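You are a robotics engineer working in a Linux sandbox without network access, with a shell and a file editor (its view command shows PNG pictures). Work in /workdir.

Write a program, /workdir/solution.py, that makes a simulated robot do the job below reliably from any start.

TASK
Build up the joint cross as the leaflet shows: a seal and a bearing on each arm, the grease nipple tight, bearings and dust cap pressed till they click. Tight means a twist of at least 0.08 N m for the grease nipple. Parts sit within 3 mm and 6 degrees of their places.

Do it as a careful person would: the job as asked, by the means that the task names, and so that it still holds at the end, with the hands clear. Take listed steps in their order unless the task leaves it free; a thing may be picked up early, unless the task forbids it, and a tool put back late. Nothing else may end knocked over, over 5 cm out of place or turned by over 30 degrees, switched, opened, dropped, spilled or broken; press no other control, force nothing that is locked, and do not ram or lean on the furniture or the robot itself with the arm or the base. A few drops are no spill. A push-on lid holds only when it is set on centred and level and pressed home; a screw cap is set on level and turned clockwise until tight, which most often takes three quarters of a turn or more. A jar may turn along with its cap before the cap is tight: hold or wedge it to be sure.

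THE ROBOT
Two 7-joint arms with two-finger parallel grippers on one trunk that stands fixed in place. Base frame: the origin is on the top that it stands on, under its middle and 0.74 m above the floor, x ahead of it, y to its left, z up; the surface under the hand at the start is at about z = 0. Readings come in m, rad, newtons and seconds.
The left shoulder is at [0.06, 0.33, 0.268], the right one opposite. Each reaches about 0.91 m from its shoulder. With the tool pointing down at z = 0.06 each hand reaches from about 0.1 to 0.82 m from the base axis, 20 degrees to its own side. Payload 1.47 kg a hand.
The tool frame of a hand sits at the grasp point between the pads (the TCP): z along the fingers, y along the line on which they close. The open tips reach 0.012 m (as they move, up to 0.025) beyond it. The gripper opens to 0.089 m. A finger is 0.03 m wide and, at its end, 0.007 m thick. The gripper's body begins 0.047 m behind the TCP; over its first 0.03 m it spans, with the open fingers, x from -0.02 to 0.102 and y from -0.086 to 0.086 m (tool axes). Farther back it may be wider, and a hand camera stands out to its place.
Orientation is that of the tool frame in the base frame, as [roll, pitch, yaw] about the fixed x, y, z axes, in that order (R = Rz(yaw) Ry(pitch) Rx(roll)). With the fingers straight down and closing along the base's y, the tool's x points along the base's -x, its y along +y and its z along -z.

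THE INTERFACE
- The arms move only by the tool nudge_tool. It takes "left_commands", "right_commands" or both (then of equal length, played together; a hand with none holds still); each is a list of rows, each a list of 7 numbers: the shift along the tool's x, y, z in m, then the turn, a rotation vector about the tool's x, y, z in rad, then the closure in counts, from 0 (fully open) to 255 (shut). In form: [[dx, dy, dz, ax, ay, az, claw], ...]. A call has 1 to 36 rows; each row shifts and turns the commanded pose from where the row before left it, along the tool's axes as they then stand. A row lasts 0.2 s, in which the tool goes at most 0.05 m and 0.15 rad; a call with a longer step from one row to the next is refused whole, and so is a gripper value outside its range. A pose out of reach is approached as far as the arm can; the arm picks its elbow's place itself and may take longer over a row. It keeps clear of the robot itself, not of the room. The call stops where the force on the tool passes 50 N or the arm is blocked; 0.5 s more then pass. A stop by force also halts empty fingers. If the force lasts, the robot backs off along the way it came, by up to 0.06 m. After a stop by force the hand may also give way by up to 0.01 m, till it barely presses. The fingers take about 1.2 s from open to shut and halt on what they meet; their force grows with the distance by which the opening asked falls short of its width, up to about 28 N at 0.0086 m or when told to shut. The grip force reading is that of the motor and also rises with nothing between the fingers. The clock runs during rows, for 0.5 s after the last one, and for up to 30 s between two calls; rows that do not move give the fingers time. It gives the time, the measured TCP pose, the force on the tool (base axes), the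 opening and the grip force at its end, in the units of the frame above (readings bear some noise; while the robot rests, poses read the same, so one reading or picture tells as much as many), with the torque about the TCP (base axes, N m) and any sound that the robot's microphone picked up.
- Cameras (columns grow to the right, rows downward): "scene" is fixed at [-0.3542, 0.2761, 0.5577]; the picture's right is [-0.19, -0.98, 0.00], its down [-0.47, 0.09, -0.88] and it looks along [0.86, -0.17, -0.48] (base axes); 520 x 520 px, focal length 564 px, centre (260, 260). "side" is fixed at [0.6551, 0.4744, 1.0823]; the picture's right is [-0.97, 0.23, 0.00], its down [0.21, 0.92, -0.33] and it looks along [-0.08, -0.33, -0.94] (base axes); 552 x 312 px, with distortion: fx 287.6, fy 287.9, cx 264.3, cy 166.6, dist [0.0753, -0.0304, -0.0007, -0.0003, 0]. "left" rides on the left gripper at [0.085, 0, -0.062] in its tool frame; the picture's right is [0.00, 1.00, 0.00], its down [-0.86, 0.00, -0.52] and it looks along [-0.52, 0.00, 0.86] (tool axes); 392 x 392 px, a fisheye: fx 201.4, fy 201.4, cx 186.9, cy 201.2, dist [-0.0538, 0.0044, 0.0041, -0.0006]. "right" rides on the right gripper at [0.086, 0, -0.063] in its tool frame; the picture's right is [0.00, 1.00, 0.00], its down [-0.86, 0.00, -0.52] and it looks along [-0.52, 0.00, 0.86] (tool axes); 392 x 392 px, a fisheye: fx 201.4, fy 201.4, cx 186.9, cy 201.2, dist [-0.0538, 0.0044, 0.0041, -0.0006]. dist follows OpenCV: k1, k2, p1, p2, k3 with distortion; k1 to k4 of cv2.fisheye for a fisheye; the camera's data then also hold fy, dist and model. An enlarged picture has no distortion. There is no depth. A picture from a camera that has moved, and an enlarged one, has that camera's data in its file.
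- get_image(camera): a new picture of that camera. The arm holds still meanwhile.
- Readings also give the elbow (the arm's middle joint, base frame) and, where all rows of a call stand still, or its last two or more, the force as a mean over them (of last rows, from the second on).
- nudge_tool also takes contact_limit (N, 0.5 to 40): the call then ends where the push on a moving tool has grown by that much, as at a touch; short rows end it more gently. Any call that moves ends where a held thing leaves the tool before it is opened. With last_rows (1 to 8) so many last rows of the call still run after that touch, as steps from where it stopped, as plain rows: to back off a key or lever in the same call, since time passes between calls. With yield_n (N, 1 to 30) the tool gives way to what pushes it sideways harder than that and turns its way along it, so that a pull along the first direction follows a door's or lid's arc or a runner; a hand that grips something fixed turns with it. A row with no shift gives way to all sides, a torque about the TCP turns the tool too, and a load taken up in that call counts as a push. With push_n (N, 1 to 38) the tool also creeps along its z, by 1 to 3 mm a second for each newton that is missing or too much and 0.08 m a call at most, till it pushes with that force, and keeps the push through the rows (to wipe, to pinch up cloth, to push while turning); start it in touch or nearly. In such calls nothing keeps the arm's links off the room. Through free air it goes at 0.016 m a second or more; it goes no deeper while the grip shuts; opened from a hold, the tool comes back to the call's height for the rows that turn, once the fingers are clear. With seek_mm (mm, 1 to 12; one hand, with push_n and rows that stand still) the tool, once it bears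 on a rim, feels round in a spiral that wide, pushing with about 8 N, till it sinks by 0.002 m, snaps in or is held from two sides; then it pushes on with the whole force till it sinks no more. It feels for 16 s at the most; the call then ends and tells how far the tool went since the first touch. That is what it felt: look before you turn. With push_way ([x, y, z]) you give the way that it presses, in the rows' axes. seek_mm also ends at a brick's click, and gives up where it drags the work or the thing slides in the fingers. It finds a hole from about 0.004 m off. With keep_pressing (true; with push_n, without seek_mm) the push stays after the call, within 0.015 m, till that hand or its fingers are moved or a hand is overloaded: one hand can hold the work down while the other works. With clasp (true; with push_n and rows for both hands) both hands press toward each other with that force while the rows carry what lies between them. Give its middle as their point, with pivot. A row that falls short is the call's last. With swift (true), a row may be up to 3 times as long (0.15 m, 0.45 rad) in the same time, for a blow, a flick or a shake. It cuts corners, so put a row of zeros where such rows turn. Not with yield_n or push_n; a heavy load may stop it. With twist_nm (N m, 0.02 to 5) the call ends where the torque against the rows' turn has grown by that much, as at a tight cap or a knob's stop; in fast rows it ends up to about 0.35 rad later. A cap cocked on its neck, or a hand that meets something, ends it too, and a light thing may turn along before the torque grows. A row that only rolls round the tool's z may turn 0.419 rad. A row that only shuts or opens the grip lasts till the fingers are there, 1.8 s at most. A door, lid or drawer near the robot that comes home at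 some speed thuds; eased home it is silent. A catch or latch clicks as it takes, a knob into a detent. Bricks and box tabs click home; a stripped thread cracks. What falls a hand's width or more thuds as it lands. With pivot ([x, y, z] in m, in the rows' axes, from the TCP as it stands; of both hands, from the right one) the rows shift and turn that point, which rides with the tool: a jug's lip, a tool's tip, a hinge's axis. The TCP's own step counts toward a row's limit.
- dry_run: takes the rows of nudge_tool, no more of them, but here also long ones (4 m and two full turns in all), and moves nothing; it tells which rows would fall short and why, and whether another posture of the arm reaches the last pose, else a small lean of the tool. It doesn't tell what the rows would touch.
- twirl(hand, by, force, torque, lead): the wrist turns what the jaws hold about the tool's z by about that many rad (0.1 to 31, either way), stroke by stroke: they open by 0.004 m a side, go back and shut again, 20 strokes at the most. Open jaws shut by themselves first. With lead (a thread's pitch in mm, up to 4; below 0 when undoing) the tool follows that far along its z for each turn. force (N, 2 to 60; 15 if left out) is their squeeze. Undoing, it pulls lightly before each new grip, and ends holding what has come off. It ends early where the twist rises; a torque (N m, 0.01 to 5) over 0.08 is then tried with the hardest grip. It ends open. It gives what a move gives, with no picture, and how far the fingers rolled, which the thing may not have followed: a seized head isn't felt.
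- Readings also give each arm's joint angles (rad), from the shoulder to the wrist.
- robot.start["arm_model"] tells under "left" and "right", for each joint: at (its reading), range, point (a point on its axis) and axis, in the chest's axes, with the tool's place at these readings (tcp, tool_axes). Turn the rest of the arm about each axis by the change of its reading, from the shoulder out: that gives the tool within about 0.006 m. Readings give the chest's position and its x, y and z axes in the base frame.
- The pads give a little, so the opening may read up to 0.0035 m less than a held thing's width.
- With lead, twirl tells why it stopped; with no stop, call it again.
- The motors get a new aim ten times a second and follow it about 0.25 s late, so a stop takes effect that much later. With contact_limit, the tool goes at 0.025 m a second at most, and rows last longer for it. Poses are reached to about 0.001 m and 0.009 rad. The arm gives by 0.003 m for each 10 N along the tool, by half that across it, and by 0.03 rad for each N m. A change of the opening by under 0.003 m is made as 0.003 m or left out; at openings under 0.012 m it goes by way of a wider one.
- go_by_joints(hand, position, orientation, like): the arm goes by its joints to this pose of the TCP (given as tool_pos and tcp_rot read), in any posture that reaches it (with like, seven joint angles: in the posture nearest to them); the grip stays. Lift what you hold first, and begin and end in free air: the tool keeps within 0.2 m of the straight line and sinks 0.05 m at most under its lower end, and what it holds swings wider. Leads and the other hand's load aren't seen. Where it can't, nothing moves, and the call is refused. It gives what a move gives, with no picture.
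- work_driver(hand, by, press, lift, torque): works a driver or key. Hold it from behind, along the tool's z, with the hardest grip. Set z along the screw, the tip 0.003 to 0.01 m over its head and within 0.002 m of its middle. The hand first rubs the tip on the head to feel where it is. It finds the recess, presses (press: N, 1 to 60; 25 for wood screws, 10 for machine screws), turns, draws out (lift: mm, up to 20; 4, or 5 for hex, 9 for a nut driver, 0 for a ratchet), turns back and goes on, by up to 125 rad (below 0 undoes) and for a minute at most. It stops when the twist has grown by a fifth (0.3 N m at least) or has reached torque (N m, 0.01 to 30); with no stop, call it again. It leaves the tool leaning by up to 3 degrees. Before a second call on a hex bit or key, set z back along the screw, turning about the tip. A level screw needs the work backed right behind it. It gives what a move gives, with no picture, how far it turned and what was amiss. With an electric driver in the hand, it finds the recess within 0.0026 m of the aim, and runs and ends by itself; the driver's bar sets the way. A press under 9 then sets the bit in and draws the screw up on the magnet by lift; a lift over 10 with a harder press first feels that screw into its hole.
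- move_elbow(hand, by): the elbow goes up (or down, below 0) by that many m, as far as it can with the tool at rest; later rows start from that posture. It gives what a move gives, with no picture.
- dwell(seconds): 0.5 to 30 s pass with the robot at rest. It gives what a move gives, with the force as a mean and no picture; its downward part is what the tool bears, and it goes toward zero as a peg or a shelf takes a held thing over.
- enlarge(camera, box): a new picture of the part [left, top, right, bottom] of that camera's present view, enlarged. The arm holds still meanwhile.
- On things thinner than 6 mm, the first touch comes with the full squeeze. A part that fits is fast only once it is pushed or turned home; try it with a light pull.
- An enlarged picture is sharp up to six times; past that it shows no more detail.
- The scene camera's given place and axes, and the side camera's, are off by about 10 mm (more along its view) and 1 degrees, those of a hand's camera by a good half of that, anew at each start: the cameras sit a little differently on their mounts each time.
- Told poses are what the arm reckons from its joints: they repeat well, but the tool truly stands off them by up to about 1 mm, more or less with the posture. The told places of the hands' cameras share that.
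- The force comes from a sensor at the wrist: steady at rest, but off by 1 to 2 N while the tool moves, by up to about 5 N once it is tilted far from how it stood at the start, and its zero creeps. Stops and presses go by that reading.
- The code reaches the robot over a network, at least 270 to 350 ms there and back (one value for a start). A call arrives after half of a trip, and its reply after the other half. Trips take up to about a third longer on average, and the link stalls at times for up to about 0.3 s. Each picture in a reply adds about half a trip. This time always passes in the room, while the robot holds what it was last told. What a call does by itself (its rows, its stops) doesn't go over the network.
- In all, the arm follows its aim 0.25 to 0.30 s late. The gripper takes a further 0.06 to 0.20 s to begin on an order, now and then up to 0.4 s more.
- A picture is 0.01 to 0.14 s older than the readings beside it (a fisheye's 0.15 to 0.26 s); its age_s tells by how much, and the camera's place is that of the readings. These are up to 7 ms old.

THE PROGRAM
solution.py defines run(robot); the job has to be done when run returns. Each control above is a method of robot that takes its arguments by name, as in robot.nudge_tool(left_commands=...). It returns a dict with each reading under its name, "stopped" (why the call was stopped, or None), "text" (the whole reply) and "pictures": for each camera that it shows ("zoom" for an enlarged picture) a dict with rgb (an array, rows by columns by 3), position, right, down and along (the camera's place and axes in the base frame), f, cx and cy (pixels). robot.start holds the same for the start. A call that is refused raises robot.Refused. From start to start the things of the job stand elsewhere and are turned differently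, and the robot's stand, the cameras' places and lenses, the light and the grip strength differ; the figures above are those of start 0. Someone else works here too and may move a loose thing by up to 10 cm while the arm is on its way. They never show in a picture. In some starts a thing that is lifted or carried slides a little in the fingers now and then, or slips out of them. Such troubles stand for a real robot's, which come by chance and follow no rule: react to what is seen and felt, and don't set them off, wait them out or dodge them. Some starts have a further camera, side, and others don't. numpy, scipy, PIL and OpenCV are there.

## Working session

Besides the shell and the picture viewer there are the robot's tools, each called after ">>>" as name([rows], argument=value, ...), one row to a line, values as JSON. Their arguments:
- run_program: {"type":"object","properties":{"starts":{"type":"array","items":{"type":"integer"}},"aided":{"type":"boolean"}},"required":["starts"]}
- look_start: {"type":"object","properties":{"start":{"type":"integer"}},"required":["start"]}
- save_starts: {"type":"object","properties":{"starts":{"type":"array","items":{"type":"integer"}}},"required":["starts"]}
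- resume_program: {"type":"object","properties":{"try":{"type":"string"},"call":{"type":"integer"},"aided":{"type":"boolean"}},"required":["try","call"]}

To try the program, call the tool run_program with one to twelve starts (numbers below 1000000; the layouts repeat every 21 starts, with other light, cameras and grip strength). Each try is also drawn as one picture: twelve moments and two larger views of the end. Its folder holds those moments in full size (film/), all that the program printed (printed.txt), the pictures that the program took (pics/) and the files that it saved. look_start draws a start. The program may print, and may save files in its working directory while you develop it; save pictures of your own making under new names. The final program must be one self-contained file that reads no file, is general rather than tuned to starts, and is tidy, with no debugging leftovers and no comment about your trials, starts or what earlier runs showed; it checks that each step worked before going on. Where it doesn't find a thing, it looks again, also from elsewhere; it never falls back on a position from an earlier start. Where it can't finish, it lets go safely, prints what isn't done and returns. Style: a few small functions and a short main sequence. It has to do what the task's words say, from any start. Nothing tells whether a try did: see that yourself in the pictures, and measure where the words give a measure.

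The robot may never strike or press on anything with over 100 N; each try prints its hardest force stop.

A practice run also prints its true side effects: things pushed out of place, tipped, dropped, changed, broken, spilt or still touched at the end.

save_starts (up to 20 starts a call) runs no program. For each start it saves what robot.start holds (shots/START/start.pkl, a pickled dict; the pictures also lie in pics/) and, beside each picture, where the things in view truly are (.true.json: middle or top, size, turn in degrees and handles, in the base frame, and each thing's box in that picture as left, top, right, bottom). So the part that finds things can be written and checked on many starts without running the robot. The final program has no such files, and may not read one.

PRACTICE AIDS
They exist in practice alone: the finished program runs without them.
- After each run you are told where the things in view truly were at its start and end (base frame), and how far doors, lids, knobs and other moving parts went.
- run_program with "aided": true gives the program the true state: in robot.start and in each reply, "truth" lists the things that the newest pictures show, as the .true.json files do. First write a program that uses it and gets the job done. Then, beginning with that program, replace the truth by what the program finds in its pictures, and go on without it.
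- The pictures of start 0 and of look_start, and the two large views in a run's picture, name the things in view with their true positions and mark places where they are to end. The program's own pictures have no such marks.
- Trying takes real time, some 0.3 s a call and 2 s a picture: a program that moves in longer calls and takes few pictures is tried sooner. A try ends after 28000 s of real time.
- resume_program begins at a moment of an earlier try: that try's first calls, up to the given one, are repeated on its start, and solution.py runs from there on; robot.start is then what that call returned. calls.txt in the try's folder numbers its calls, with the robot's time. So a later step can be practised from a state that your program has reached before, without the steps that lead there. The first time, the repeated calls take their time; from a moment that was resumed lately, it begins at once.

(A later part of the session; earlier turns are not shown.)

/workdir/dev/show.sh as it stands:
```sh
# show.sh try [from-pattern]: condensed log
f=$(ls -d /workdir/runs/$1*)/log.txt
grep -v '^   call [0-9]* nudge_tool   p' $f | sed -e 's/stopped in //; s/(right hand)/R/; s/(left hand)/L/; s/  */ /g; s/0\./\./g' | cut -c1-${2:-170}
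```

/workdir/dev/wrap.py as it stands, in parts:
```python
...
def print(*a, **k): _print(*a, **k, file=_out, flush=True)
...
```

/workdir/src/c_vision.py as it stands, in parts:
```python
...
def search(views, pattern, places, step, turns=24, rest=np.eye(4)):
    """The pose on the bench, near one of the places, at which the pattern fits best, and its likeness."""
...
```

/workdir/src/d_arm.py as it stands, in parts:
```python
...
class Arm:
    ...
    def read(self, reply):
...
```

```bash
cd /workdir; cat > dev/drops.py <<'E'
import re,glob,sys,numpy as np
for f in sorted(glob.glob('runs/0*/log.txt')):
    L=open(f).read().split('\n')
    for i,l in enumerate(L):
        if 'held thing left' in l:
            p=re.search(r' p \[([^\]]*)\]',l); p=np.array(p.group(1).split(),float)
            kind=next((re.search(r'take \w+ (.*) hold',m).group(1) for m in L[i::-1] if ' take ' in m),'?')
            land=None
            for m in L[i+1:]:
                g=re.search(r'(inspect|sight) '+kind+r' found (\S+) at \[([^\]]*)\]',m)
                if g and float(g.group(2))>.5: land=np.array(g.group(3).split(),float); break
            print(f[5:-8], kind[:6], 'swing' if 'go_by' in l else 'nudge', p.round(2), None if land is None else land.round(3), '' if land is None else 'd=%.2f'%np.linalg.norm((land-p)[:2]))
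E
python3 dev/drops.py | sed -e 's/  */ /g; s/0\./\./g'; sed -n 421,426p runs/033_start74/calls.txt; sed -n 248,252p runs/033_start72/calls.txt;  sed -n 203,205p runs/033_start83/calls.txt
```

```text
018_start21 seal swing [ .52 -.06 .19] [.78 .215 .037] d=.38
018_start23 seal swing [.34 .08 .27] [.242 .2 .005] d=.16
018_start26 seal nudge [.3 .11 .16] [.599 .169 .037] d=.30
018_start26 seal nudge [.31 .1 .12] [.916 .191 .037] d=.61
018_start31 seal swing [.58 .05 .22] [ .385 -.084 .037] d=.24
019_start26 grease nudge [ .14 -.14 .1 ] [ .076 -.201 .009] d=.09
020_start46 seal nudge [.53 .02 .08] [.561 .025 .03 ] d=.03
020_start46 seal nudge [.53 .02 .1 ] [.554 .029 .01 ] d=.02
022_start48 grease swing [ .53 -.5 .11] [ .563 -.414 .008] d=.09
022_start48 grease swing [ .57 -.41 .1 ] [ .563 -.379 .008] d=.03
022_start48 grease nudge [ .4 -.55 .1 ] [ .41 -.524 .008] d=.03
022_start48 dust c nudge [ .65 -.35 .12] [ .637 -.28 .007] d=.07
023_start50 seal nudge [.54 .01 .13] [.535 .034 .017] d=.03
023_start51 grease nudge [ .48 -.05 .1 ] [ .432 -.116 .008] d=.08
024_start46 grease nudge [ .56 -.3 .07] None 
024_start48 grease nudge [ .47 -.61 .07] [ .478 -.686 .008] d=.07
025_start48 seal nudge [ .66 -.34 .09] None 
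026_start55 grease swing [ .62 -.27 .14] [ .636 -.186 .009] d=.08
026_start56 seal nudge [ .15 -.14 .14] [ .174 -.158 .018] d=.03
026_start56 seal swing [ .41 -.42 .18] [ .366 -.426 .004] d=.04
026_start56 seal nudge [ .45 -.45 .07] [ .17 -.06 .037] d=.48
026_start56 seal swing [ .26 -.04 .19] [ .302 -.018 .005] d=.05
026_start56 seal nudge [ .53 -.47 .04] [ .479 -.444 .005] d=.05
026_start56 seal nudge [ .49 -.44 .14] [ .478 -.433 .028] d=.01
026_start59 seal nudge [.53 .14 .16] [.544 .118 .017] d=.03
026_start59 seal swing [ .51 -.04 .23] [.486 .122 .012] d=.17
026_start59 seal nudge [.47 .14 .05] [.487 .124 .013] d=.03
026_start61 seal swing [ .2 -.25 .18] [ .149 -.257 .029] d=.05
029_start22 grease nudge [.18 .02 .1 ] [.119 .071 .008] d=.07
029_start22 seal nudge [ .13 -.12 .11] [ .095 -.158 .005] d=.05
029_start22 seal nudge [ .27 -.15 .04] [ .252 -.138 .005] d=.03
029_start22 seal nudge [ .26 -.17 .08] [ .245 -.161 .005] d=.01
030_start22 grease nudge [.18 .02 .1 ] [.048 .095 .01 ] d=.15
030_start22 seal nudge [.48 .22 .06] [.457 .177 .02 ] d=.05
030_start22 seal swing [ .26 -.17 .19] [ .264 -.165 .03 ] d=.01
031_start43 grease swing [.18 .02 .1 ] [.057 .044 .008] d=.12
031_start64 grease nudge [.17 .03 .04] [.184 .024 .008] d=.01
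031_start64 seal swing [ .2 -.14 .16] [ .178 -.103 .005] d=.04
033_start72 seal nudge [.63 .11 .09] [.629 .109 .036] d=.00
033_start72 seal swing [.66 .06 .35] None 
033_start74 grease swing [ .69 -.15 .21] None 
033_start81 seal nudge [.57 . .13] [.567 .027 .015] d=.02
033_start81 seal nudge [.74 .16 .12] [.744 .128 .019] d=.03
033_start83 seal swing [.33 .35 .18] [.397 .384 .024] d=.08
033_start83 grease nudge [ .1 -.24 .04] [ .086 -.262 .008] d=.03
421 732.3 s nudge_tool
422 734.8 s nudge_tool
423 738.5 s go_by_joints
424 740.8 s go_by_joints
425 742.0 s go_by_joints
426 743.4 s dwell
248 423.2 s go_by_joints
249 425.2 s go_by_joints
250 426.6 s dwell
251 429.6 s nudge_tool
252 431.9 s go_by_joints
203 359.9 s nudge_tool
204 362.4 s go_by_joints
205 363.9 s dwell
```

```bash
cd /workdir; sh dev/show.sh 033_start75 150 | grep -E "calibrate|mount \["; sh dev/show.sh 033_start75 150 | sed -n '/^\[381/,/^\[44/p;/^\[578/,/^\[63/p'; sh dev/show.sh 033_start75 150 | grep -E "short_of_seat (bearing|dust)"
```

```text
 #0 calibrate cross found .19 at [ .2557 -.3309 .0004] moved [ .9 12.3 .4] turn [ . . -.021] 
 mount [ .0848 .0035 -.072 ] [-.4293 -.4119 1.5267]
 #0 calibrate cross found .84 at [ .2558 -.3306 -.0002] moved [ .1 .4 -.6] turn [ . . -.014] 
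 mount [ .0876 .0054 -.071 ] [-.4349 -.425 1.5351]
[381 t682] take right grease nipple hold 0 tilt 5 aside .00
[388 t698] put_on w .0196
 #61 measure_held grease nipple found .76 at [ .2552 -.3296 .1374] moved [-1. -.2 1.1] turn [-.001 -.03 .003] 
 #62 put_on cross found .32 at [ .2554 -.3303 . ] moved [-.5 .3 . ] turn [. . .] 
 #63 measure_held grease nipple found .76 at [ .2554 -.3303 .1378] moved [-.6 -. .5] turn [-.002 -.009 -.001] 
 #64 put_on cross found .31 at [ .2553 -.3303 . ] moved [-.5 .3 . ] turn [. . .] 
 #65 measure_held grease nipple found .67 at [ .2561 -.3308 .1388] moved [-.5 -. -.3] turn [-.003 .005 .002] 
 #66 put_on cross found .28 at [ .2554 -.3305 . ] moved [-.4 .1 . ] turn [. . .] 
 #67 measure_held grease nipple found .64 at [ .2559 -.3317 .1395] moved [-.1 -. .1] turn [-.003 -. .002] 
 #68 put_on cross found .32 at [ .2556 -.3302 . ] moved [-.3 .3 . ] turn [. . .] 
the grease nipple does not go on
[424 t758] recover !!!!
[426 t762] set_down w .0193
 #69 measure_held grease nipple found .70 at [ .4846 -.5461 .0388] moved [ .1 .1 -.2] turn [-.004 .005 .002] 
[442 t789] mount ==== grease nipple
[578 t1010] take right grease nipple hold 0 tilt 5 aside .00
[583 t1024] put_on w .0196
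 #91 measure_held grease nipple found .68 at [ .2556 -.3302 .1382] moved [-.6 -.1 . ] turn [ . -.025 .001] 
 #92 put_on cross found .32 at [ .2555 -.3303 . ] moved [-.3 .3 . ] turn [. . .] 
 #93 measure_held grease nipple found .69 at [ .2558 -.3301 .1384] moved [ . -.1 . ] turn [-.003 . .003] 
 #94 put_on cross found .31 at [ .2554 -.3302 . ] moved [-.4 .4 . ] turn [. . .] 
 #95 measure_held grease nipple found .66 at [ .2556 -.3314 .139 ] moved [-.2 . .2] turn [-.001 -.009 . ] 
 #96 put_on cross found .30 at [ .2554 -.3304 . ] moved [-.5 .2 . ] turn [. . .] 
 #97 measure_held grease nipple found .65 at [ .2546 -.3318 .1393] moved [-.1 . .1] turn [ .001 -.003 -.001] 
 #98 put_on cross found .32 at [ .2553 -.3303 . ] moved [-.5 .3 . ] turn [. . .] 
[626 t1090] screw_tight 
 #99 short_of_seat grease nipple found .60 at [ .256 -.3307 .1202] moved [-.2 -.2 -2.7] turn [-. .004 1.037] 
 call 636 twirl {'fingers rolled': 16.005, 'strokes': 6} p [ .2549 -.3304 .1412] F [.1, -.1, -.2] w .0281
 call 637 twirl the twist at the wrist rose to the torque ask {'fingers rolled': 9.111, 'strokes': 6} p [ .2554 -.3305 .139 ] F [-.2, .1, -.6] w .0259
 #100 short_of_seat grease nipple found .56 at [ .2556 -.3304 .1176] moved [ .2 .1 -.1] turn [ .002 -.003 .315] 
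[640 t1208] mount ==== dust cap
 spot holder 1.20 [ .331 -.561 . ] x [-.08 -1. . ] z [. . 1.]
 #101 track holder found .66 at [ .33 -.5587 . ] moved [ .2 -.8 . ] turn [ . . -.003] 
 #102 track holder found .66 at [ .33 -.5587 . ] moved [ .2 -.8 . ] turn [ . . -.003] 
 #103 sight dust cap found .90 at [ .3296 -.5824 .0335] moved [.2 .4 . ] turn [. . .001] 
[645 t1216] take right dust cap hold 0 tilt 0 aside .00
[652 t1232] put_on w .0140
 #104 measure_held dust cap found .92 at [ .2558 -.3298 .1534] moved [.6 . .7] turn [-.004 -.011 . ] 
 #105 put_on cross found .42 at [ .2562 -.3307 . ] moved [ .3 -.2 . ] turn [. . .] 
 call 662 nudge_tool {'heard': 'snap'} p [ .2558 -.3311 .1518] F [-3.8, 2.3, 9.0] w .014
 #106 short_of_seat dust cap found .91 at [ .2557 -.3304 .1312] moved [.1 .2 . ] turn [ .005 -.004 -. ] 
END calls 670 t 1265.3 cpu 60
 #39 short_of_seat bearing found .91 at [ .3053 -.3798 .078 ] moved [-. .4 .2] turn [-. -.007 . ] 
 #45 short_of_seat bearing found .75 at [ .3054 -.2806 .078 ] moved [-. .5 -.4] turn [-. -.005 -. ] 
 #51 short_of_seat bearing found .78 at [ .2056 -.3805 .078 ] moved [ . -.1 -.8] turn [-.001 .001 . ] 
 #57 short_of_seat bearing found .77 at [ .2062 -.2803 .0779] moved [-.1 -.3 -.7] turn [ .003 .007 -. ] 
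 #106 short_of_seat dust cap found .91 at [ .2557 -.3304 .1312] moved [.1 .2 . ] turn [ .005 -.004 -. ] 
```

```bash
cd /workdir; cat dev/ov.py; cat src/c_vision.py
```

```text
# ov.py run idx... : overlays of logged fits
exec(open('/workdir/dev/lib.py').read())
L=log(sys.argv[1]); ims=[]
for i in map(int,sys.argv[2:]):
    e=L[i]
    for v in unlog(e)[:6]:
        m=model_of(e); im=overlay(v,[(m,e['R'])],420/max(v.size),e['blockers']); cv2.putText(im,'%d %.2f'%(i,e['found']),(4,16),0,.55,(0,255,255),1); ims.append(im)
sheet(ims,min(3,len(ims)))


# ---------------------------------------------------------------- seeing

MOUNT = frame([.0855, 0, -.0625], [-.5175, 0, .8557], Y)
BENCH, NOT_BENCH, BLUE, GREEN, RED, YELLOW, PALE, DARK = range(8)


def ramp(value, width):
    return np.clip(.5 + value / width, 0, 1)


class View:
    """A picture with its camera. One from a hand camera is placed by the tool's pose and the mount."""

    def __init__(self, picture, arm=None):
        self.data, self.arm = picture, arm
        self.light = cv2.GaussianBlur(picture['rgb'].astype('f4'), (0, 0), .7) + 10
        self.size = np.array(self.light.shape[1::-1])
        self.depth, self.classes, self.fingers = np.full(self.light.shape[:2], 9, 'f4'), None, []
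        if arm:
            self.tool, tip, side = arm.pose, tip_reach(arm.width), arm.width / 2
            self.fingers = placed(arm.pose, [solid(pose([0, s * (side + .0065), tip - .04]), .016, .007, .041) for s in (1, -1)])
            if picture.get('model') == 'fisheye':
                self.depth[int(.82 * self.size[1]):] = 0

    def camera(self):
        return self.tool @ self.arm.mount if self.arm else frame(self.data['position'], self.data['along'], self.data['right'])

    def project(self, points, camera=None):
        """Pixels of the points, and their distances (infinite for those outside the picture)."""
        data, camera = self.data, self.camera() if camera is None else camera
        v = (points - camera[:3, 3]) @ camera[:3, :3]
        off = np.maximum(np.hypot(v[..., 0], v[..., 1]), 1e-9)
        angle, k = np.arctan2(off, v[..., 2]), data.get('dist', (0, 0))
        r = angle if data.get('model') == 'fisheye' else np.tan(np.minimum(angle, 1.1))
        pixels = v[..., :2] * (data['f'] * r * (1 + k[0] * r ** 2 + k[1] * r ** 4) / off)[..., None] + [data['cx'] - .5, data['cy'] - .5]
        inside = (angle < 1.0) & ((pixels > 2) & (pixels < self.size - 3)).all(-1)
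        return pixels, np.where(inside, np.hypot(off, v[..., 2]), np.inf)

    def hide(self, balls):
        """Marks what lies behind these balls (x, y, z, radius) as unseen."""
        middles, radii = balls[:, :3], balls[:, 3]
        far = norm(middles - self.camera()[:3, 3], axis=1)
        ahead = (middles - self.camera()[:3, 3]) @ self.camera()[:3, 2] > .3 * far
        for pixel, d, r in zip(self.project(middles[ahead])[0], far[ahead], radii[ahead]):
            if d > 1.2 * r:
                cover = np.full_like(self.depth, 9)
                cv2.circle(cover, pixel.astype(int).tolist(), int(self.data['f'] * np.arcsin(r / d)) + 2, d - r, -1)
                np.minimum(self.depth, cover, out=self.depth)

    def without(self, balls):
        self.colours()
        view = copy(self)
        view.depth = self.depth.copy()
        view.hide(balls)
        return view

    def tinted(self, colour):
        """This view with no other edges than those of one colour."""
        view = copy(self)
        view.light = 100 + 100 * cv2.GaussianBlur(self.colours()[..., [colour] * 3], (0, 0), 1.5)
        return view

    def colours(self):
        """How much each pixel is of each colour class, judged against the bench's own blue."""
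        if self.classes is None:
            r, g, b = np.moveaxis(np.log(self.light), -1, 0)
            tint = np.dstack([r - g, b - g, g])
            bluish = tint[(b - r > .09) & (g - r > .05) & (b - g > -.03) & (g > 4.3)]
            bench = np.median(bluish, 0) if len(bluish) > 500 else [-.16, .1, 4.9]
            u, v, light = np.moveaxis(tint - np.float32(bench), -1, 0)
            plain = ramp(.11 - np.hypot(u, v), .07) * ramp(light + .6, .3)
            self.classes = np.dstack([
                plain, 1 - plain, ramp(v - u - .22, .2) * ramp(v - .08, .1), ramp(-u - v - .25, .2) * ramp(.08 - u, .1),
                ramp(u + .45 * v - .28, .2), ramp(-v - .62, .2) * ramp(.28 - u - .45 * v, .2) * ramp(u - .1, .1),
                ramp(u - .1, .08) * ramp(light + .1, .3), ramp(-light - .5, .4)])
        return self.classes

    def edges(self, reach):
        """How plainly an edge runs within so many pixels of each pixel, for each of eight directions."""
        dx, dy = (cv2.Sobel(np.log(self.light), -1, *order, scale=1 / 8) for order in ((1, 0), (0, 1)))
        slopes = np.dstack([norm(dx * np.sin(angle) - dy * np.cos(angle), axis=2) for angle in np.arange(8) * np.pi / 8])
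        plain = np.clip((slopes - 2 * np.roll(slopes, 4, 2) - .015) / .06, 0, 1).astype('f4')
        near = cv2.dilate(plain, cv2.getStructuringElement(cv2.MORPH_ELLIPSE, (2 * int(reach) + 1,) * 2))
        return cv2.GaussianBlur(near, (0, 0), reach / 2)


def marks(colour, weight, points):
    """Points of a thing at which a colour is expected (or, with a weight below 0, is not)."""
    points = np.reshape(points, (-1, 3))
    return np.c_[points, np.full(len(points), colour), np.full(len(points), weight / len(points))]


def grid(xs, ys, zs):
    return np.array(list(product(*map(np.atleast_1d, (xs, ys, zs)))), float)


def disc(middle, radius, step):
    span = np.arange(-radius, radius + step / 2, step)
    places = grid(span, span, 0)
    return places[norm(places, axis=1) < radius + step / 2] + middle


def likeness(views, pattern, poses):
    """How well the views show a pattern of marks at each pose: at most the sum of its good weights."""
    points, colour = carry(poses, pattern[:, :3]), pattern[:, 3].astype(int)
    total, seen = 0, .3
    for view in views:
        pixels, far = view.project(points)
        column, row = np.moveaxis(np.clip(pixels + .5, 0, view.size - 1).astype(int), -1, 0)
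        weight = (far < view.depth[row, column]) * np.minimum(1 / far ** 2, 12)
        total, seen = total + weight * view.colours()[row, column, colour], seen + weight
    return total / seen @ pattern[:, 4]


def search(views, pattern, places, step, turns=24, rest=np.eye(4)):
    """The pose on the bench, near one of the places, at which the pattern fits best, and its likeness."""
    def poses(tried):
        T = np.tile(np.eye(4), (len(tried), 1, 1))
        T[:, :3, :3], T[:, :2, 3] = Rotation.from_rotvec(tried[:, 2:] * Z).as_matrix(), tried[:, :2]
        return T @ rest

    def scores(tried):
        parts = np.array_split(tried, len(tried) * len(pattern) // 100000 + 1)
        return np.concatenate([likeness(views, pattern, poses(part)) for part in parts])

    if not len(places):
        return rest, -1
    random, spread = np.random.default_rng(0), np.array([step, step, 2 * np.pi / turns])
    best = np.c_[np.repeat(np.array(places)[:, :2], turns, 0), np.tile(np.arange(turns) * spread[2], len(places))]
    for shrink, keep in ((.4, 150), (.3, 80), (.2, 40), (.15, 20), (.1, 10), (.06, 5), (.04, 3), (.02, 1)):
        best = best[np.argsort(-scores(best))[:keep]]
        n = 6 + 400 // keep
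        tried = best[:, None] + random.normal(size=(len(best), n, 3)) * spread * shrink * (np.arange(n) > 0)[:, None]
        best = tried[np.arange(len(best)), scores(tried.reshape(-1, 3)).reshape(-1, n).argmax(1)]
    return poses(best)[0], scores(best)[0]


class Turned:
    """A turned body for edge fitting: a closed profile of (radius, z) points swept round z."""

    def __init__(self, profile, facets=36, at=np.eye(4), scale=(1, 1, 1), smooth=False, edges=True):
        profile, self.facets = np.array(profile, float), facets
        self.to_own = inv(at @ np.diag([*scale, 1]))
        self.cell = np.ptp(profile, axis=0) / 100
        self.corner = profile.min(0) - 5 * self.cell
        section = cv2.fillPoly(np.zeros((111, 111), 'u1'), [np.round((profile - self.corner) / self.cell).astype('i4')], 1)
        self.section = cv2.erode(section, np.ones((3, 3), 'u1')) > 0
        around = np.array([heading((k + .5) * 2 * np.pi / facets) for k in range(facets)])
        mesh = carry(inv(self.to_own), profile[:, :1, None] * around + profile[:, 1:, None] * Z)
        along, across = np.roll(mesh, -1, 0) - mesh, np.roll(mesh, -1, 1) - mesh
        normals = unit(np.cross(across + np.roll(across, -1, 0), along))
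        self.edges = np.zeros((0, 13))
        for i, k, (way, leg, sharp) in product(range(len(profile) * edges), range(facets), ((0, across, not smooth), (1, along, facets < 9))):
            length, other = norm(leg[i, k]), normals[i, k - 1] if way else normals[i - 1, k]
            if length > 1e-4 and profile[i, 0] + way * profile[(i + 1) % len(profile), 0] > 0:
                n = min(int(length / .003) + 1, 14)
                points = mesh[i, k] + np.outer(np.arange(n) + .5, leg[i, k] / n)
                self.edges = np.vstack([self.edges, np.c_[points, np.tile(np.r_[unit(leg[i, k]), normals[i, k], other, sharp], (n, 1))]])

    def contains(self, points):
        x, y, z = np.moveaxis(carry(self.to_own, points), -1, 0)
        half = np.pi / self.facets
        radius = np.hypot(x, y) * np.cos((np.arctan2(y, x) + half) % (2 * half) - half) / np.cos(half)
        i, j = np.moveaxis(np.clip(np.round((np.stack([radius, z], -1) - self.corner) / self.cell), 0, 110).astype(int), -1, 0)
        return self.section[j, i]


def outline(model, T, view, camera, blockers):
    """The creases and silhouettes that a view shows: points and tangents in the model's frame, and their share."""
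    edges, eye = np.vstack([body.edges for body in model]), carry(inv(T), camera[None, :3, 3])[0]
    ray = unit(eye - edges[:, :3])
    one, two = (edges[:, 6:9] * ray).sum(1) > 0, (edges[:, 9:12] * ray).sum(1) > 0
    keep = ((one != two) | (one & two & (edges[:, 12] > 0))) & (np.abs((edges[:, 3:6] * ray).sum(1)) < .96)
    edges, ray = edges[keep], ray[keep]
    sight = edges[:, None, :3] + ray[:, None] * np.r_[.0012, .0025, .004:.1:.0025][:, None]
    plain = ~np.any([body.contains(sight).any(1) for body in model], 0)
    edges, sight = edges[plain], sight[plain]
    points = carry(T, edges[:, :3])
    shown = ((distance(view.fingers + list(blockers), carry(T, sight), .001) > 0).all(1) & (points[:, 2] > -.002)
             & np.isfinite(view.project(points, camera)[1]))
    return edges[shown, :3], edges[shown, 3:6], shown.sum() / max(len(shown), 1)


def nearest_edges(view, camera, points, tangents, span):
    """For each point: the pixel of the likeliest edge within `span` m, the normal, the strength, the scale."""
    pixels, far = view.project(points, camera)
    along = unit(view.project(points + 1e-4 * tangents, camera)[0] - pixels)
    normal, scale = along[:, ::-1] * [-1, 1], view.data['f'] / np.median(far)
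    span = max(span * scale, 1.6)
    steps = np.arange(-int(2 * span) - 3, int(2 * span) + 4) / 2
    line = (pixels[:, None] + normal[:, None] * steps[:, None]).astype('f4')
    profile = sum(cv2.remap(view.light, line + np.float32(k * along[:, None]), None, cv2.INTER_LINEAR,
                            borderMode=cv2.BORDER_REPLICATE) for k in (-1.5, 0, 1.5)) / 3
    slope = norm(profile[:, 2:] - profile[:, :-2], axis=2) / profile.mean((1, 2))[:, None]
    peaks = slope[:, 1:-1] * (slope[:, 1:-1] >= np.maximum(slope[:, 2:], slope[:, :-2]))
    best, each = np.argmax(np.sqrt(peaks) * np.exp(-.6 * (steps[2:-2] / span) ** 2), 1), np.arange(len(points))
    a, b, c = (slope[each, best + k] for k in range(3))
    shift = steps[2:-2][best] + np.clip(.25 * (a - c) / np.minimum(a - 2 * b + c, -1e-6), -.5, .5)
    return pixels + normal * shift[:, None], normal, np.clip((peaks[each, best] - .025) / .08, 0, 1), scale


def fit(model, T, views, slack, blockers=(), axes=np.eye(4), mount_slack=0, spans=(.003, .002, .0012, .0007, .0005), start=0):
    """Moves a model, by about `slack` along and round the given axes, till its edges lie on those seen.

    With `mount_slack`, the hand camera's mount is moved too. The model may also swell a little, as blur
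    makes it do. Gives the pose, the mount's change and the share of the outline that was found.
    """
    prior, pivot = np.r_[slack, np.zeros(6) + mount_slack, .006], shifted(axes, T[:3, 3] - axes[:3, 3])
    values, found, own = np.r_[np.zeros(6) + start, np.zeros(7)], 0, inv(pivot) @ T

    def unpack(values):
        x = values * prior
        return pivot @ pose(x[:3], x[3:6]) @ own, pose(x[6:9], x[9:12]), 1 + x[12]

    def misses(values):
        place, change, swell = unpack(values)
        return np.concatenate([((view.project(carry(place, swell * points), view.camera() @ change)[0] - pixels) * normal).sum(1)
                               / max(1, .0002 * scale) for view, points, pixels, normal, _, scale in seen])

    for span in spans:
        (place, change, swell), seen, shown = unpack(values), [], 0
        for view in views:
            points, tangents, share = outline(model, place, view, view.camera() @ change, blockers)
            if len(points) > 5 and share > .1:
                shown = max(shown, min(share / .35, 1))
                edges = nearest_edges(view, view.camera() @ change, carry(place, swell * points), tangents @ place[:3, :3].T, span)
                seen.append((view, points, *edges))
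        if not seen:
            return T, np.eye(4), 0
        normals, strength = (np.concatenate([item[k] for item in seen]) for k in (3, 4))
        miss, rarity = misses(values), np.mean((normals @ normals.T) ** 8 + .05, 1) ** -1
        rarity = rarity / rarity.mean()
        slope = np.stack([(misses(values + step) - miss) / .01 if free else 0 * miss for step, free in zip(.01 * np.eye(13), prior)], 1)
        step = np.zeros(13)
        for _ in range(8):
            weight = rarity * strength ** 2 / (1 + ((miss + slope @ step) / max(.5, span / .001)) ** 2) * min(1, 60 * len(seen) / len(miss))
            step = -np.linalg.solve(slope.T * weight @ slope + np.eye(13), slope.T * weight @ miss + values)
        values = values + step
        found = shown * np.mean(rarity * (np.abs(misses(values)) < 1.2) * np.minimum(2 * strength, 1))
    return *unpack(values)[:2], found


def scan(model, guesses, views, offsets):
    """Shifts each guess by the offset at which most of its outline runs along edges. Gives the likeliest first."""
    scores = np.zeros((len(guesses), len(offsets)))
    for view in views:
        edges = view.edges(.0015 * view.data['f'] / norm((view.camera() - guesses[0])[:3, 3]))
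        for score, T in zip(scores, guesses):
            points, tangents, _ = outline(model, shifted(T, offsets.mean(0)), view, view.camera(), ())
            some = np.random.default_rng(0).permutation(len(points))[:60]
            points, tangents = carry(T, points[some]), tangents[some] @ T[:3, :3].T
            along = view.project(points + 1e-4 * tangents)[0] - view.project(points)[0]
            direction = np.round(np.arctan2(along[:, 1], along[:, 0]) * 8 / np.pi).astype(int) % 8
            column, row = np.moveaxis(np.clip(view.project(points + offsets[:, None])[0] + .5, 0, view.size - 1).astype(int), -1, 0)
            rarity = 1 / (np.bincount(direction, minlength=8)[direction] + 4)
            score += edges[row, column, direction] @ rarity / (rarity.sum() + .3)
    return [shifted(guesses[k], offsets[scores[k].argmax()]) for k in np.argsort(-scores.max(1))]


def best_fit(model, guesses, views, slack, blockers, axes=np.eye(4), scatters=(.7, .7, 1, 1, 1.5, 1.5, 2, 2, 3)):
    """The best fit from several guesses, tried from further off if none is good: pose and share found."""
    random, fits = np.random.default_rng(0), [fit(model, T, views, slack, blockers, axes)[::2] for T in guesses]
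    likeliest = [guesses[k] for k in np.argsort([-found for _, found in fits])[:3]]
    for scatter in scatters:
        if max(found for _, found in fits) < .78:
            fits += [fit(model, T, views, slack, blockers, axes, start=scatter * random.normal(size=6))[::2] for T in likeliest]
    return max(fits, key=lambda item: item[1])
```

```bash
cd /workdir; export OMP_NUM_THREADS=1; python3 dev/ov.py 033_start75 61 62 91 97 99 100
```

```text
(no output)
```

View /workdir/dev/t.png

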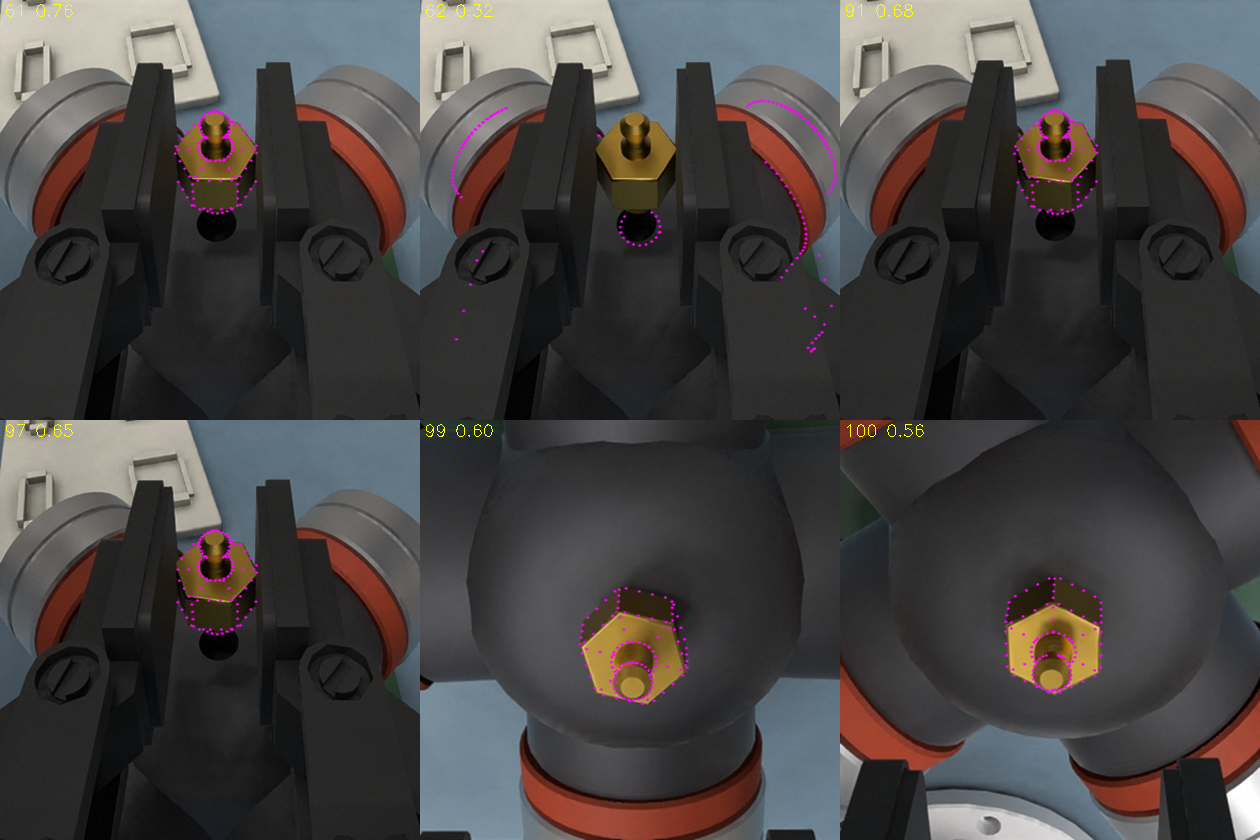

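```bash
cd /workdir; cat > dev/tries.py <<'E'
import re,glob,sys
kind=sys.argv[1]
for f in sorted(sum([glob.glob('runs/%s*/log.txt'%r) for r in sys.argv[2:]],[])):
    L=open(f).read().split('\n'); out=[]
    for i,l in enumerate(L):
        if '] put_on' in l:
            ms=[]
            for m in L[i+1:]:
                if m.startswith('[') : break
                g=re.search(r'measure_held '+kind+r' found (\S+) at .* moved \[([^\]]*)\]',m)
                if g: ms.append(g.group(2).split())
                if 'does not go on' in m and ms: ms.append('X')
            if ms:
                h=next(re.search(r'hold (\d)',m).group(1) for m in L[i::-1] if ' take ' in m)
                out.append('h%s:%d%s(%s)'%(h,len(ms),'X'*(ms[-1]=='X'),' '.join(ms[0])))
    print(f[5:-8].replace('_start',' '),' '.join(out))
E
python3 dev/tries.py 'grease nipple' 023 026 033
```

```text
023 37 h0:1(-0.7 -0.1 1.9)
023 38 
023 39 h0:1(-1. -0. 1.4)
023 40 h0:1(-1. -0.1 1.5)
023 42 h0:1(-0.4 -0.2 1.1)
023 45 h0:1(-1.1 -0.1 0.4)
023 47 
023 49 h0:1(-1.3 0.2 -0.5)
023 50 h0:1(-0.9 -0.1 0.7)
023 51 h0:1(-1.2 0.1 1.1)
023 52 h0:1(-1.8 -0. 0.1)
023 53 h0:1(-1.4 -0.4 0.)
026 55 
026 56 h0:1(-0.5 -0.3 1.2)
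026 57 h0:1(-0.9 -0.2 1.1)
026 58 h0:1(-0.9 0.3 1.1)
026 59 h0:1(-0.4 -0. 0.9)
026 60 
026 61 h0:1(-1.2 0.1 1.)
026 62 
026 63 h0:1(-0.7 -0.1 0.3)
026 66 h0:1(-1.5 -0.1 1.1)
026 68 h0:1(-0.8 -0. 0.7)
026 73 h0:1(-1.5 -0.1 0.7)
033 106 h4:1(0.3 -0.2 0.2)
033 67 h0:1(-0.8 0.1 0.9)
033 69 h0:1(-0.4 -0.3 0.7)
033 70 h0:1(-0.6 0.3 1.3)
033 71 h0:1(-1. -0.1 0.4)
033 72 
033 74 
033 75 h0:5X(-1. -0.2 1.1) h0:5X(-0.1 -0.1 1.1) h0:5X(-0. -0.2 0.9) h0:4(-0.6 -0.1 0.)
033 76 h0:1(-1. -0.2 1.1)
033 81 h0:1(-0.5 0.1 0.1)
033 83 
033 85 h4:5X(1.1 -0. -0.4) h4:3(-1.7 0. 1.)
```

>>> save_starts(starts=[83,20,15,41])

```text
shots/83: start.pkl, pics/000_scene.true.json, pics/000_right.true.json, pics/000_left.true.json, pics/000_side.true.json
shots/20: start.pkl, pics/000_scene.true.json, pics/000_right.true.json, pics/000_left.true.json, pics/000_side.true.json
shots/15: start.pkl, pics/000_scene.true.json, pics/000_right.true.json, pics/000_left.true.json, pics/000_side.true.json
shots/41: start.pkl, pics/000_scene.true.json, pics/000_right.true.json, pics/000_left.true.json, pics/000_side.true.json
```

```bash
cd /workdir; sh dev/show.sh 033_start83 150 | grep -E "grease|mount ==== g|END|Not done|Stopped" | head -40; cat dev/p1.py; cat dev/ed.py
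```

```text
 spot grease nipple .92 [ .112 -.232 .008] x [. . 1.] z [ .65 -.76 . ]
 spot grease nipple 1.07 [ .112 -.232 .008] x [. . 1.] z [ .96 -.27 . ]
 spot grease nipple 1.07 [ .111 -.228 .008] x [. . 1.] z [ .82 -.57 . ]
 #5 inspect grease nipple found .76 at [ .1112 -.2323 .0079] moved [-1.1 -.1 -.6] turn [.003 .002 .345] 
[426 t773] mount ==== grease nipple
 spot grease nipple 1.07 [ .112 -.231 .008] x [. . 1.] z [ .23 -.97 . ]
 #74 sight grease nipple found .80 at [ .1112 -.2324 .0085] moved [ . -.1 . ] turn [ . . -.003] 
[433 t786] take left grease nipple hold 3 tilt 14 aside .00
the fingers missed the grease nipple
[439 t803] mount ==== grease nipple
 spot grease nipple 1.01 [ .101 -.242 .009] x [. . 1.] z [-.05 -1. . ]
 #77 sight grease nipple found .71 at [ .1005 -.243 .0085] moved [-.9 -1.4 . ] turn [. . .537] 
 spot grease nipple .94 [ .102 -.239 .009] x [. . 1.] z [ .39 -.92 . ]
 #78 sight grease nipple found .66 at [ .1005 -.2431 .0085] moved [-. -.1 . ] turn [. . .003] 
[449 t821] take left grease nipple hold 3 tilt 25 aside .00
the fingers missed the grease nipple
[457 t841] mount ==== grease nipple
 spot grease nipple .39 [ .15 -.305 .009] x [. . 1.] z [ .22 -.98 . ]
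 #79 sight grease nipple found .78 at [ .0865 -.2624 .0085] moved [-14. -19.3 . ] turn [. . .642] 
 spot grease nipple .73 [ .094 -.262 .008] x [. . 1.] z [-.81 .59 . ]
 spot grease nipple .20 [ .102 -.262 .008] x [. . 1.] z [-.58 .82 . ]
 spot grease nipple .20 [ .078 -.254 .008] x [. . 1.] z [-.92 -.4 . ]
 spot grease nipple .79 [ .089 -.257 .008] x [. . 1.] z [ .98 -.2 . ]
 #80 inspect grease nipple found .78 at [ .0874 -.2623 .0082] moved [ .9 .1 -.3] turn [-.004 -. -.005] 
 spot grease nipple .26 [ .269 -.218 .008] x [. . 1.] z [.24 .97 . ]
 spot grease nipple .25 [-.019 -.319 .008] x [. . 1.] z [.85 .53 . ]
 spot grease nipple .26 [-.026 -.333 .008] x [. . 1.] z [.95 .31 . ]
 spot grease nipple .20 [ .245 -.08 .121] x [. . 1.] z [-.33 -.94 . ]
 spot grease nipple .20 [ .189 -.064 .121] x [. . 1.] z [ .46 -.89 . ]
 spot grease nipple .26 [ .222 -.127 .121] x [. . 1.] z [.17 .98 . ]
 spot grease nipple .32 [-.034 -.325 .008] x [. . 1.] z [1. .06 . ]
 spot grease nipple .25 [ .254 -.294 .008] x [. . 1.] z [-.98 .17 . ]
 spot grease nipple .30 [ .276 -.295 .008] x [. . 1.] z [ .95 -.32 . ]
 spot grease nipple .26 [.26 .067 .008] x [. . 1.] z [ .33 -.94 . ]
 spot grease nipple .26 [.149 .064 .008] x [. . 1.] z [-.93 -.36 . ]
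 spot grease nipple .26 [.135 .072 .008] x [. . 1.] z [.3 .95 . ]
 spot grease nipple .25 [.234 .504 .008] x [. . 1.] z [ .98 -.22 . ]
 spot grease nipple .26 [.359 .33 .008] x [. . 1.] z [ .17 -.98 . ]
 spot grease nipple .25 [.064 .801 .008] x [. . 1.] z [. 1. .]
 spot grease nipple .25 [.309 .644 .008] x [. . 1.] z [ .91 -.41 . ]
src=open('/workdir/dev/dry.py').read().split("if __name__")[0]; exec(src)
def setup(n):
    global F,S
    S=n; F=Fake(n); job=Job(F); job.survey(); take_stock(job); return job
def fill(job):
    for kind in (SEAL,BEARING):
        for k,p in enumerate(job.of_kind(kind)): p.seat=k; p.stand=None; p.done=True; p.pose=job.cross.pose@kind.joint.seats[k]
A,K,V,D,P,J,G,W,Y="AKVDPJGWY"
def sub(f,a,b):
    f='/workdir/'+{'A':'src/a_geometry.py','K':'src/b_kinematics.py','V':'src/c_vision.py','D':'src/d_arm.py','P':'src/e_parts.py','J':'src/f_job.py','G':'src/g_steps.py','W':'dev/wrap.py','Y':'dev/dry.py'}[f]
    s=open(f).read(); assert s.count(a)==1,(f,a,s.count(a)); open(f,'w').write(s.replace(a,b))
def between(f,a,b,new):
    g='/workdir/'+{'A':'src/a_geometry.py','K':'src/b_kinematics.py','V':'src/c_vision.py','D':'src/d_arm.py','P':'src/e_parts.py','J':'src/f_job.py','G':'src/g_steps.py','W':'dev/wrap.py','Y':'dev/dry.py'}[f]
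    s=open(g).read(); assert s.count(a)==1,(f,a,s.count(a)); i=s.index(a); j=s.index(b,i+len(a)) if b else len(s); open(g,'w').write(s[:i]+new+s[j:])
```

```bash
cd /workdir; export OMP_NUM_THREADS=1; cat dev/dry.py; python3 dev/ov.py 033_start83 5 74 77 79; ls runs/033_start83/pics | tail -5; ls runs/033_start83/film
```

```text
exec(open('/workdir/dev/lib.py').read())
import traceback
class Fake:
    class Refused(Exception): pass
    def __init__(s,n):
        s.start=load(n); s.q={h:np.array(s.start[h+'_joint angles']) for h in MIRROR}; s.w={h:OPEN for h in MIRROR}; s.calls=0; s.low=9; s.job=None; s.notes=[]
    def reply(s,**k):
        r={'stopped':None,'text':'','heard':'',**k}; s.calls+=1
        for h,q in s.q.items():
            T=tool_poses(h,q)[0]; r.update({h+'_tool_pos':T[:3,3],h+'_tcp_rot':Rotation.from_matrix(T[:3,:3]).as_euler('xyz'),h+'_joint angles':q,h+'_grip_width':s.w[h],h+'_wrist_force':[0,0,0],h+'_wrist_torque':[0,0,0],h+'_grip_force':0})
        return r
    def check(s,h,qs):
        arm=[a for a in s.job.arms if a.side==h][0]; g=clearance(h,np.array(qs),arm.hand(),s.job.solids(arm))[:,0].min(); s.low=min(s.low,g) if s.calls>3 else 9
    def nudge_tool(s,**k):
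        for h in MIRROR:
            rows=k.get(h+'_commands',[])
            if not rows: continue
            assert len(rows)<=36
            T=tool_poses(h,s.q[h])[0]
            for row in rows:
                assert norm(row[:3])<=.05 and norm(row[3:6])<=.15, row
                T=T@pose(row[:3],row[3:6])
            q,ok=reach(h,T[None],[s.q[h]]); s.q[h]=q[0]; s.w[h]=max(OPEN*(1-row[6]/255),s.hw); s.check(h,q)
            if not ok[0]: s.notes.append('OUT')
        return s.reply()
    hw=0
    def go_by_joints(s,hand,position,orientation,like): s.check(hand,np.linspace(s.q[hand],like,8)); s.q[hand]=np.array(like); return s.reply()
    def dwell(s,**k): return s.reply()
    def twirl(s,hand,**k):
        q=np.tile(s.q[hand],(24,1)); q[:,6]=np.linspace(-3,3,24); arm=s.job.arm
        s.notes.append('twirl%d'%(1000*clearance(hand,q,hand_balls(.03),s.job.solids(arm,*s.job.of_kind(NIPPLE)))[:,1].min())); return s.reply(stopped='twist')
    def enlarge(s,camera,**k): return {'pictures':{'zoom':s.start['pictures'][camera]}}
    def get_image(s,camera): return {'pictures':{camera:s.start['pictures'][camera]}}
def true_pose(s,kind,near=None):
    th=things(s); nm={'seal':'red seal','bearing':'needle bearing','grease nipple':'grease nipple','dust cap':'yellow dust cap','holder':'yellow dust cap','cradle':'bearing cradle'}[kind.name]
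    c=[t for t in th if t['name']==nm]
    t=c[0] if near is None else min(c,key=lambda t:norm(t['centre']-near)); a=np.radians(t['yaw'])
    if kind is HOLDER: return pose(np.multiply(t['centre'],[1,1,0]),(a-np.pi/2)*Z)@pose(-.024*X)
    if kind is CRADLE:
        t=max(c,key=lambda t:min([norm(np.array(t['centre'])[:2]-k.pose[:2,3]) for k in F.job.of_kind(CRADLE) if k.pose is not None]+[9])); T=pose(np.multiply(t['centre'],[1,1,0]),np.radians(t['yaw'])*Z)
        se=[np.array(u['centre']) for u in th if u['name']=='red seal']
        return min(spins(T,180),key=lambda T:min(norm(carry(T,SLOTS['seal'][0][None,:3,3])[0]-u) for u in se))
    if kind is CAP: return frame([*t['centre'][:2],.0335],-Z,X)
    return frame([*t['centre'][:2],{'seal':.037,'bearing':.0378,'grease nipple':.0085}[kind.name]],heading(a-np.pi/2),Z)
fit=lambda model,T,*a,**k:(T,np.eye(4),1)
best_fit=lambda model,g,*a,**k:(g[0],1)
Job.track=lambda *a:True
def _seek(job,thing): job.watch(job.arm,job.cross.pose[:3,3],.42,shun=[job.arm.pose]); thing.pose=true_pose(S,thing.kind)
Job.seek=_seek
View.tinted=lambda s,c:s
Job.inspect=lambda job,part,*a:True
turned_over=lambda *a:False
def _sight(job,arm,part):
    arm.close_up(part.pose[:3,3],.04)
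    if not getattr(part,'taken',0) and not (part.stand and part.stand.home is not None): part.pose=true_pose(S,part.kind,part.pose[:3,3])
Job.sight=_sight
_take,_let=take,let_go
def take(arm,part,hold,tool):
    F.notes.append('%s%s%d/%d'%(arm.side[0].upper(),part.kind.name[0],[h is hold for h in part.kind.holds].index(True),np.degrees(tilt(tool[2])))); part.taken=1
    g=arm.grip
    def gg(w): F.hw=hold.width*(w==0); g(w)
    arm.grip=gg
    try: _take(arm,part,hold,tool)
    finally: del arm.grip
def let_go(arm): F.hw=0; F.notes[-1]+='>%d'%np.degrees(tilt(arm.pose)); _let(arm)
def short_of_seat(job,part): part.fast=True; part.pose=job.cross.pose@part.kind.joint.seats[part.seat]; job.arm.close_up(part.pose[:3,3],.04); return 0
_init=Job.__init__
def _i(s,r): _init(s,r); r.job=s
Job.__init__=_i
if __name__=='__main__':
  for S in map(int,sys.argv[1:]):
    F=Fake(S); t=time.time()
    try: run(F)
    except Exception: traceback.print_exc()
    print(S,'t%d calls %d low %.3f'%(time.time()-t,F.calls,F.low),' '.join(F.notes),flush=True)
881_left.png
886_left.json
886_left.png
893_left.json
893_left.png
00_0s.png
01_52s.png
02_105s.png
03_147s.png
04_232s.png
05_360s.png
06_557s.png
07_725s.png
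08_897s.png
09_1050s.png
10_1293s.png
11_1544s.png
```

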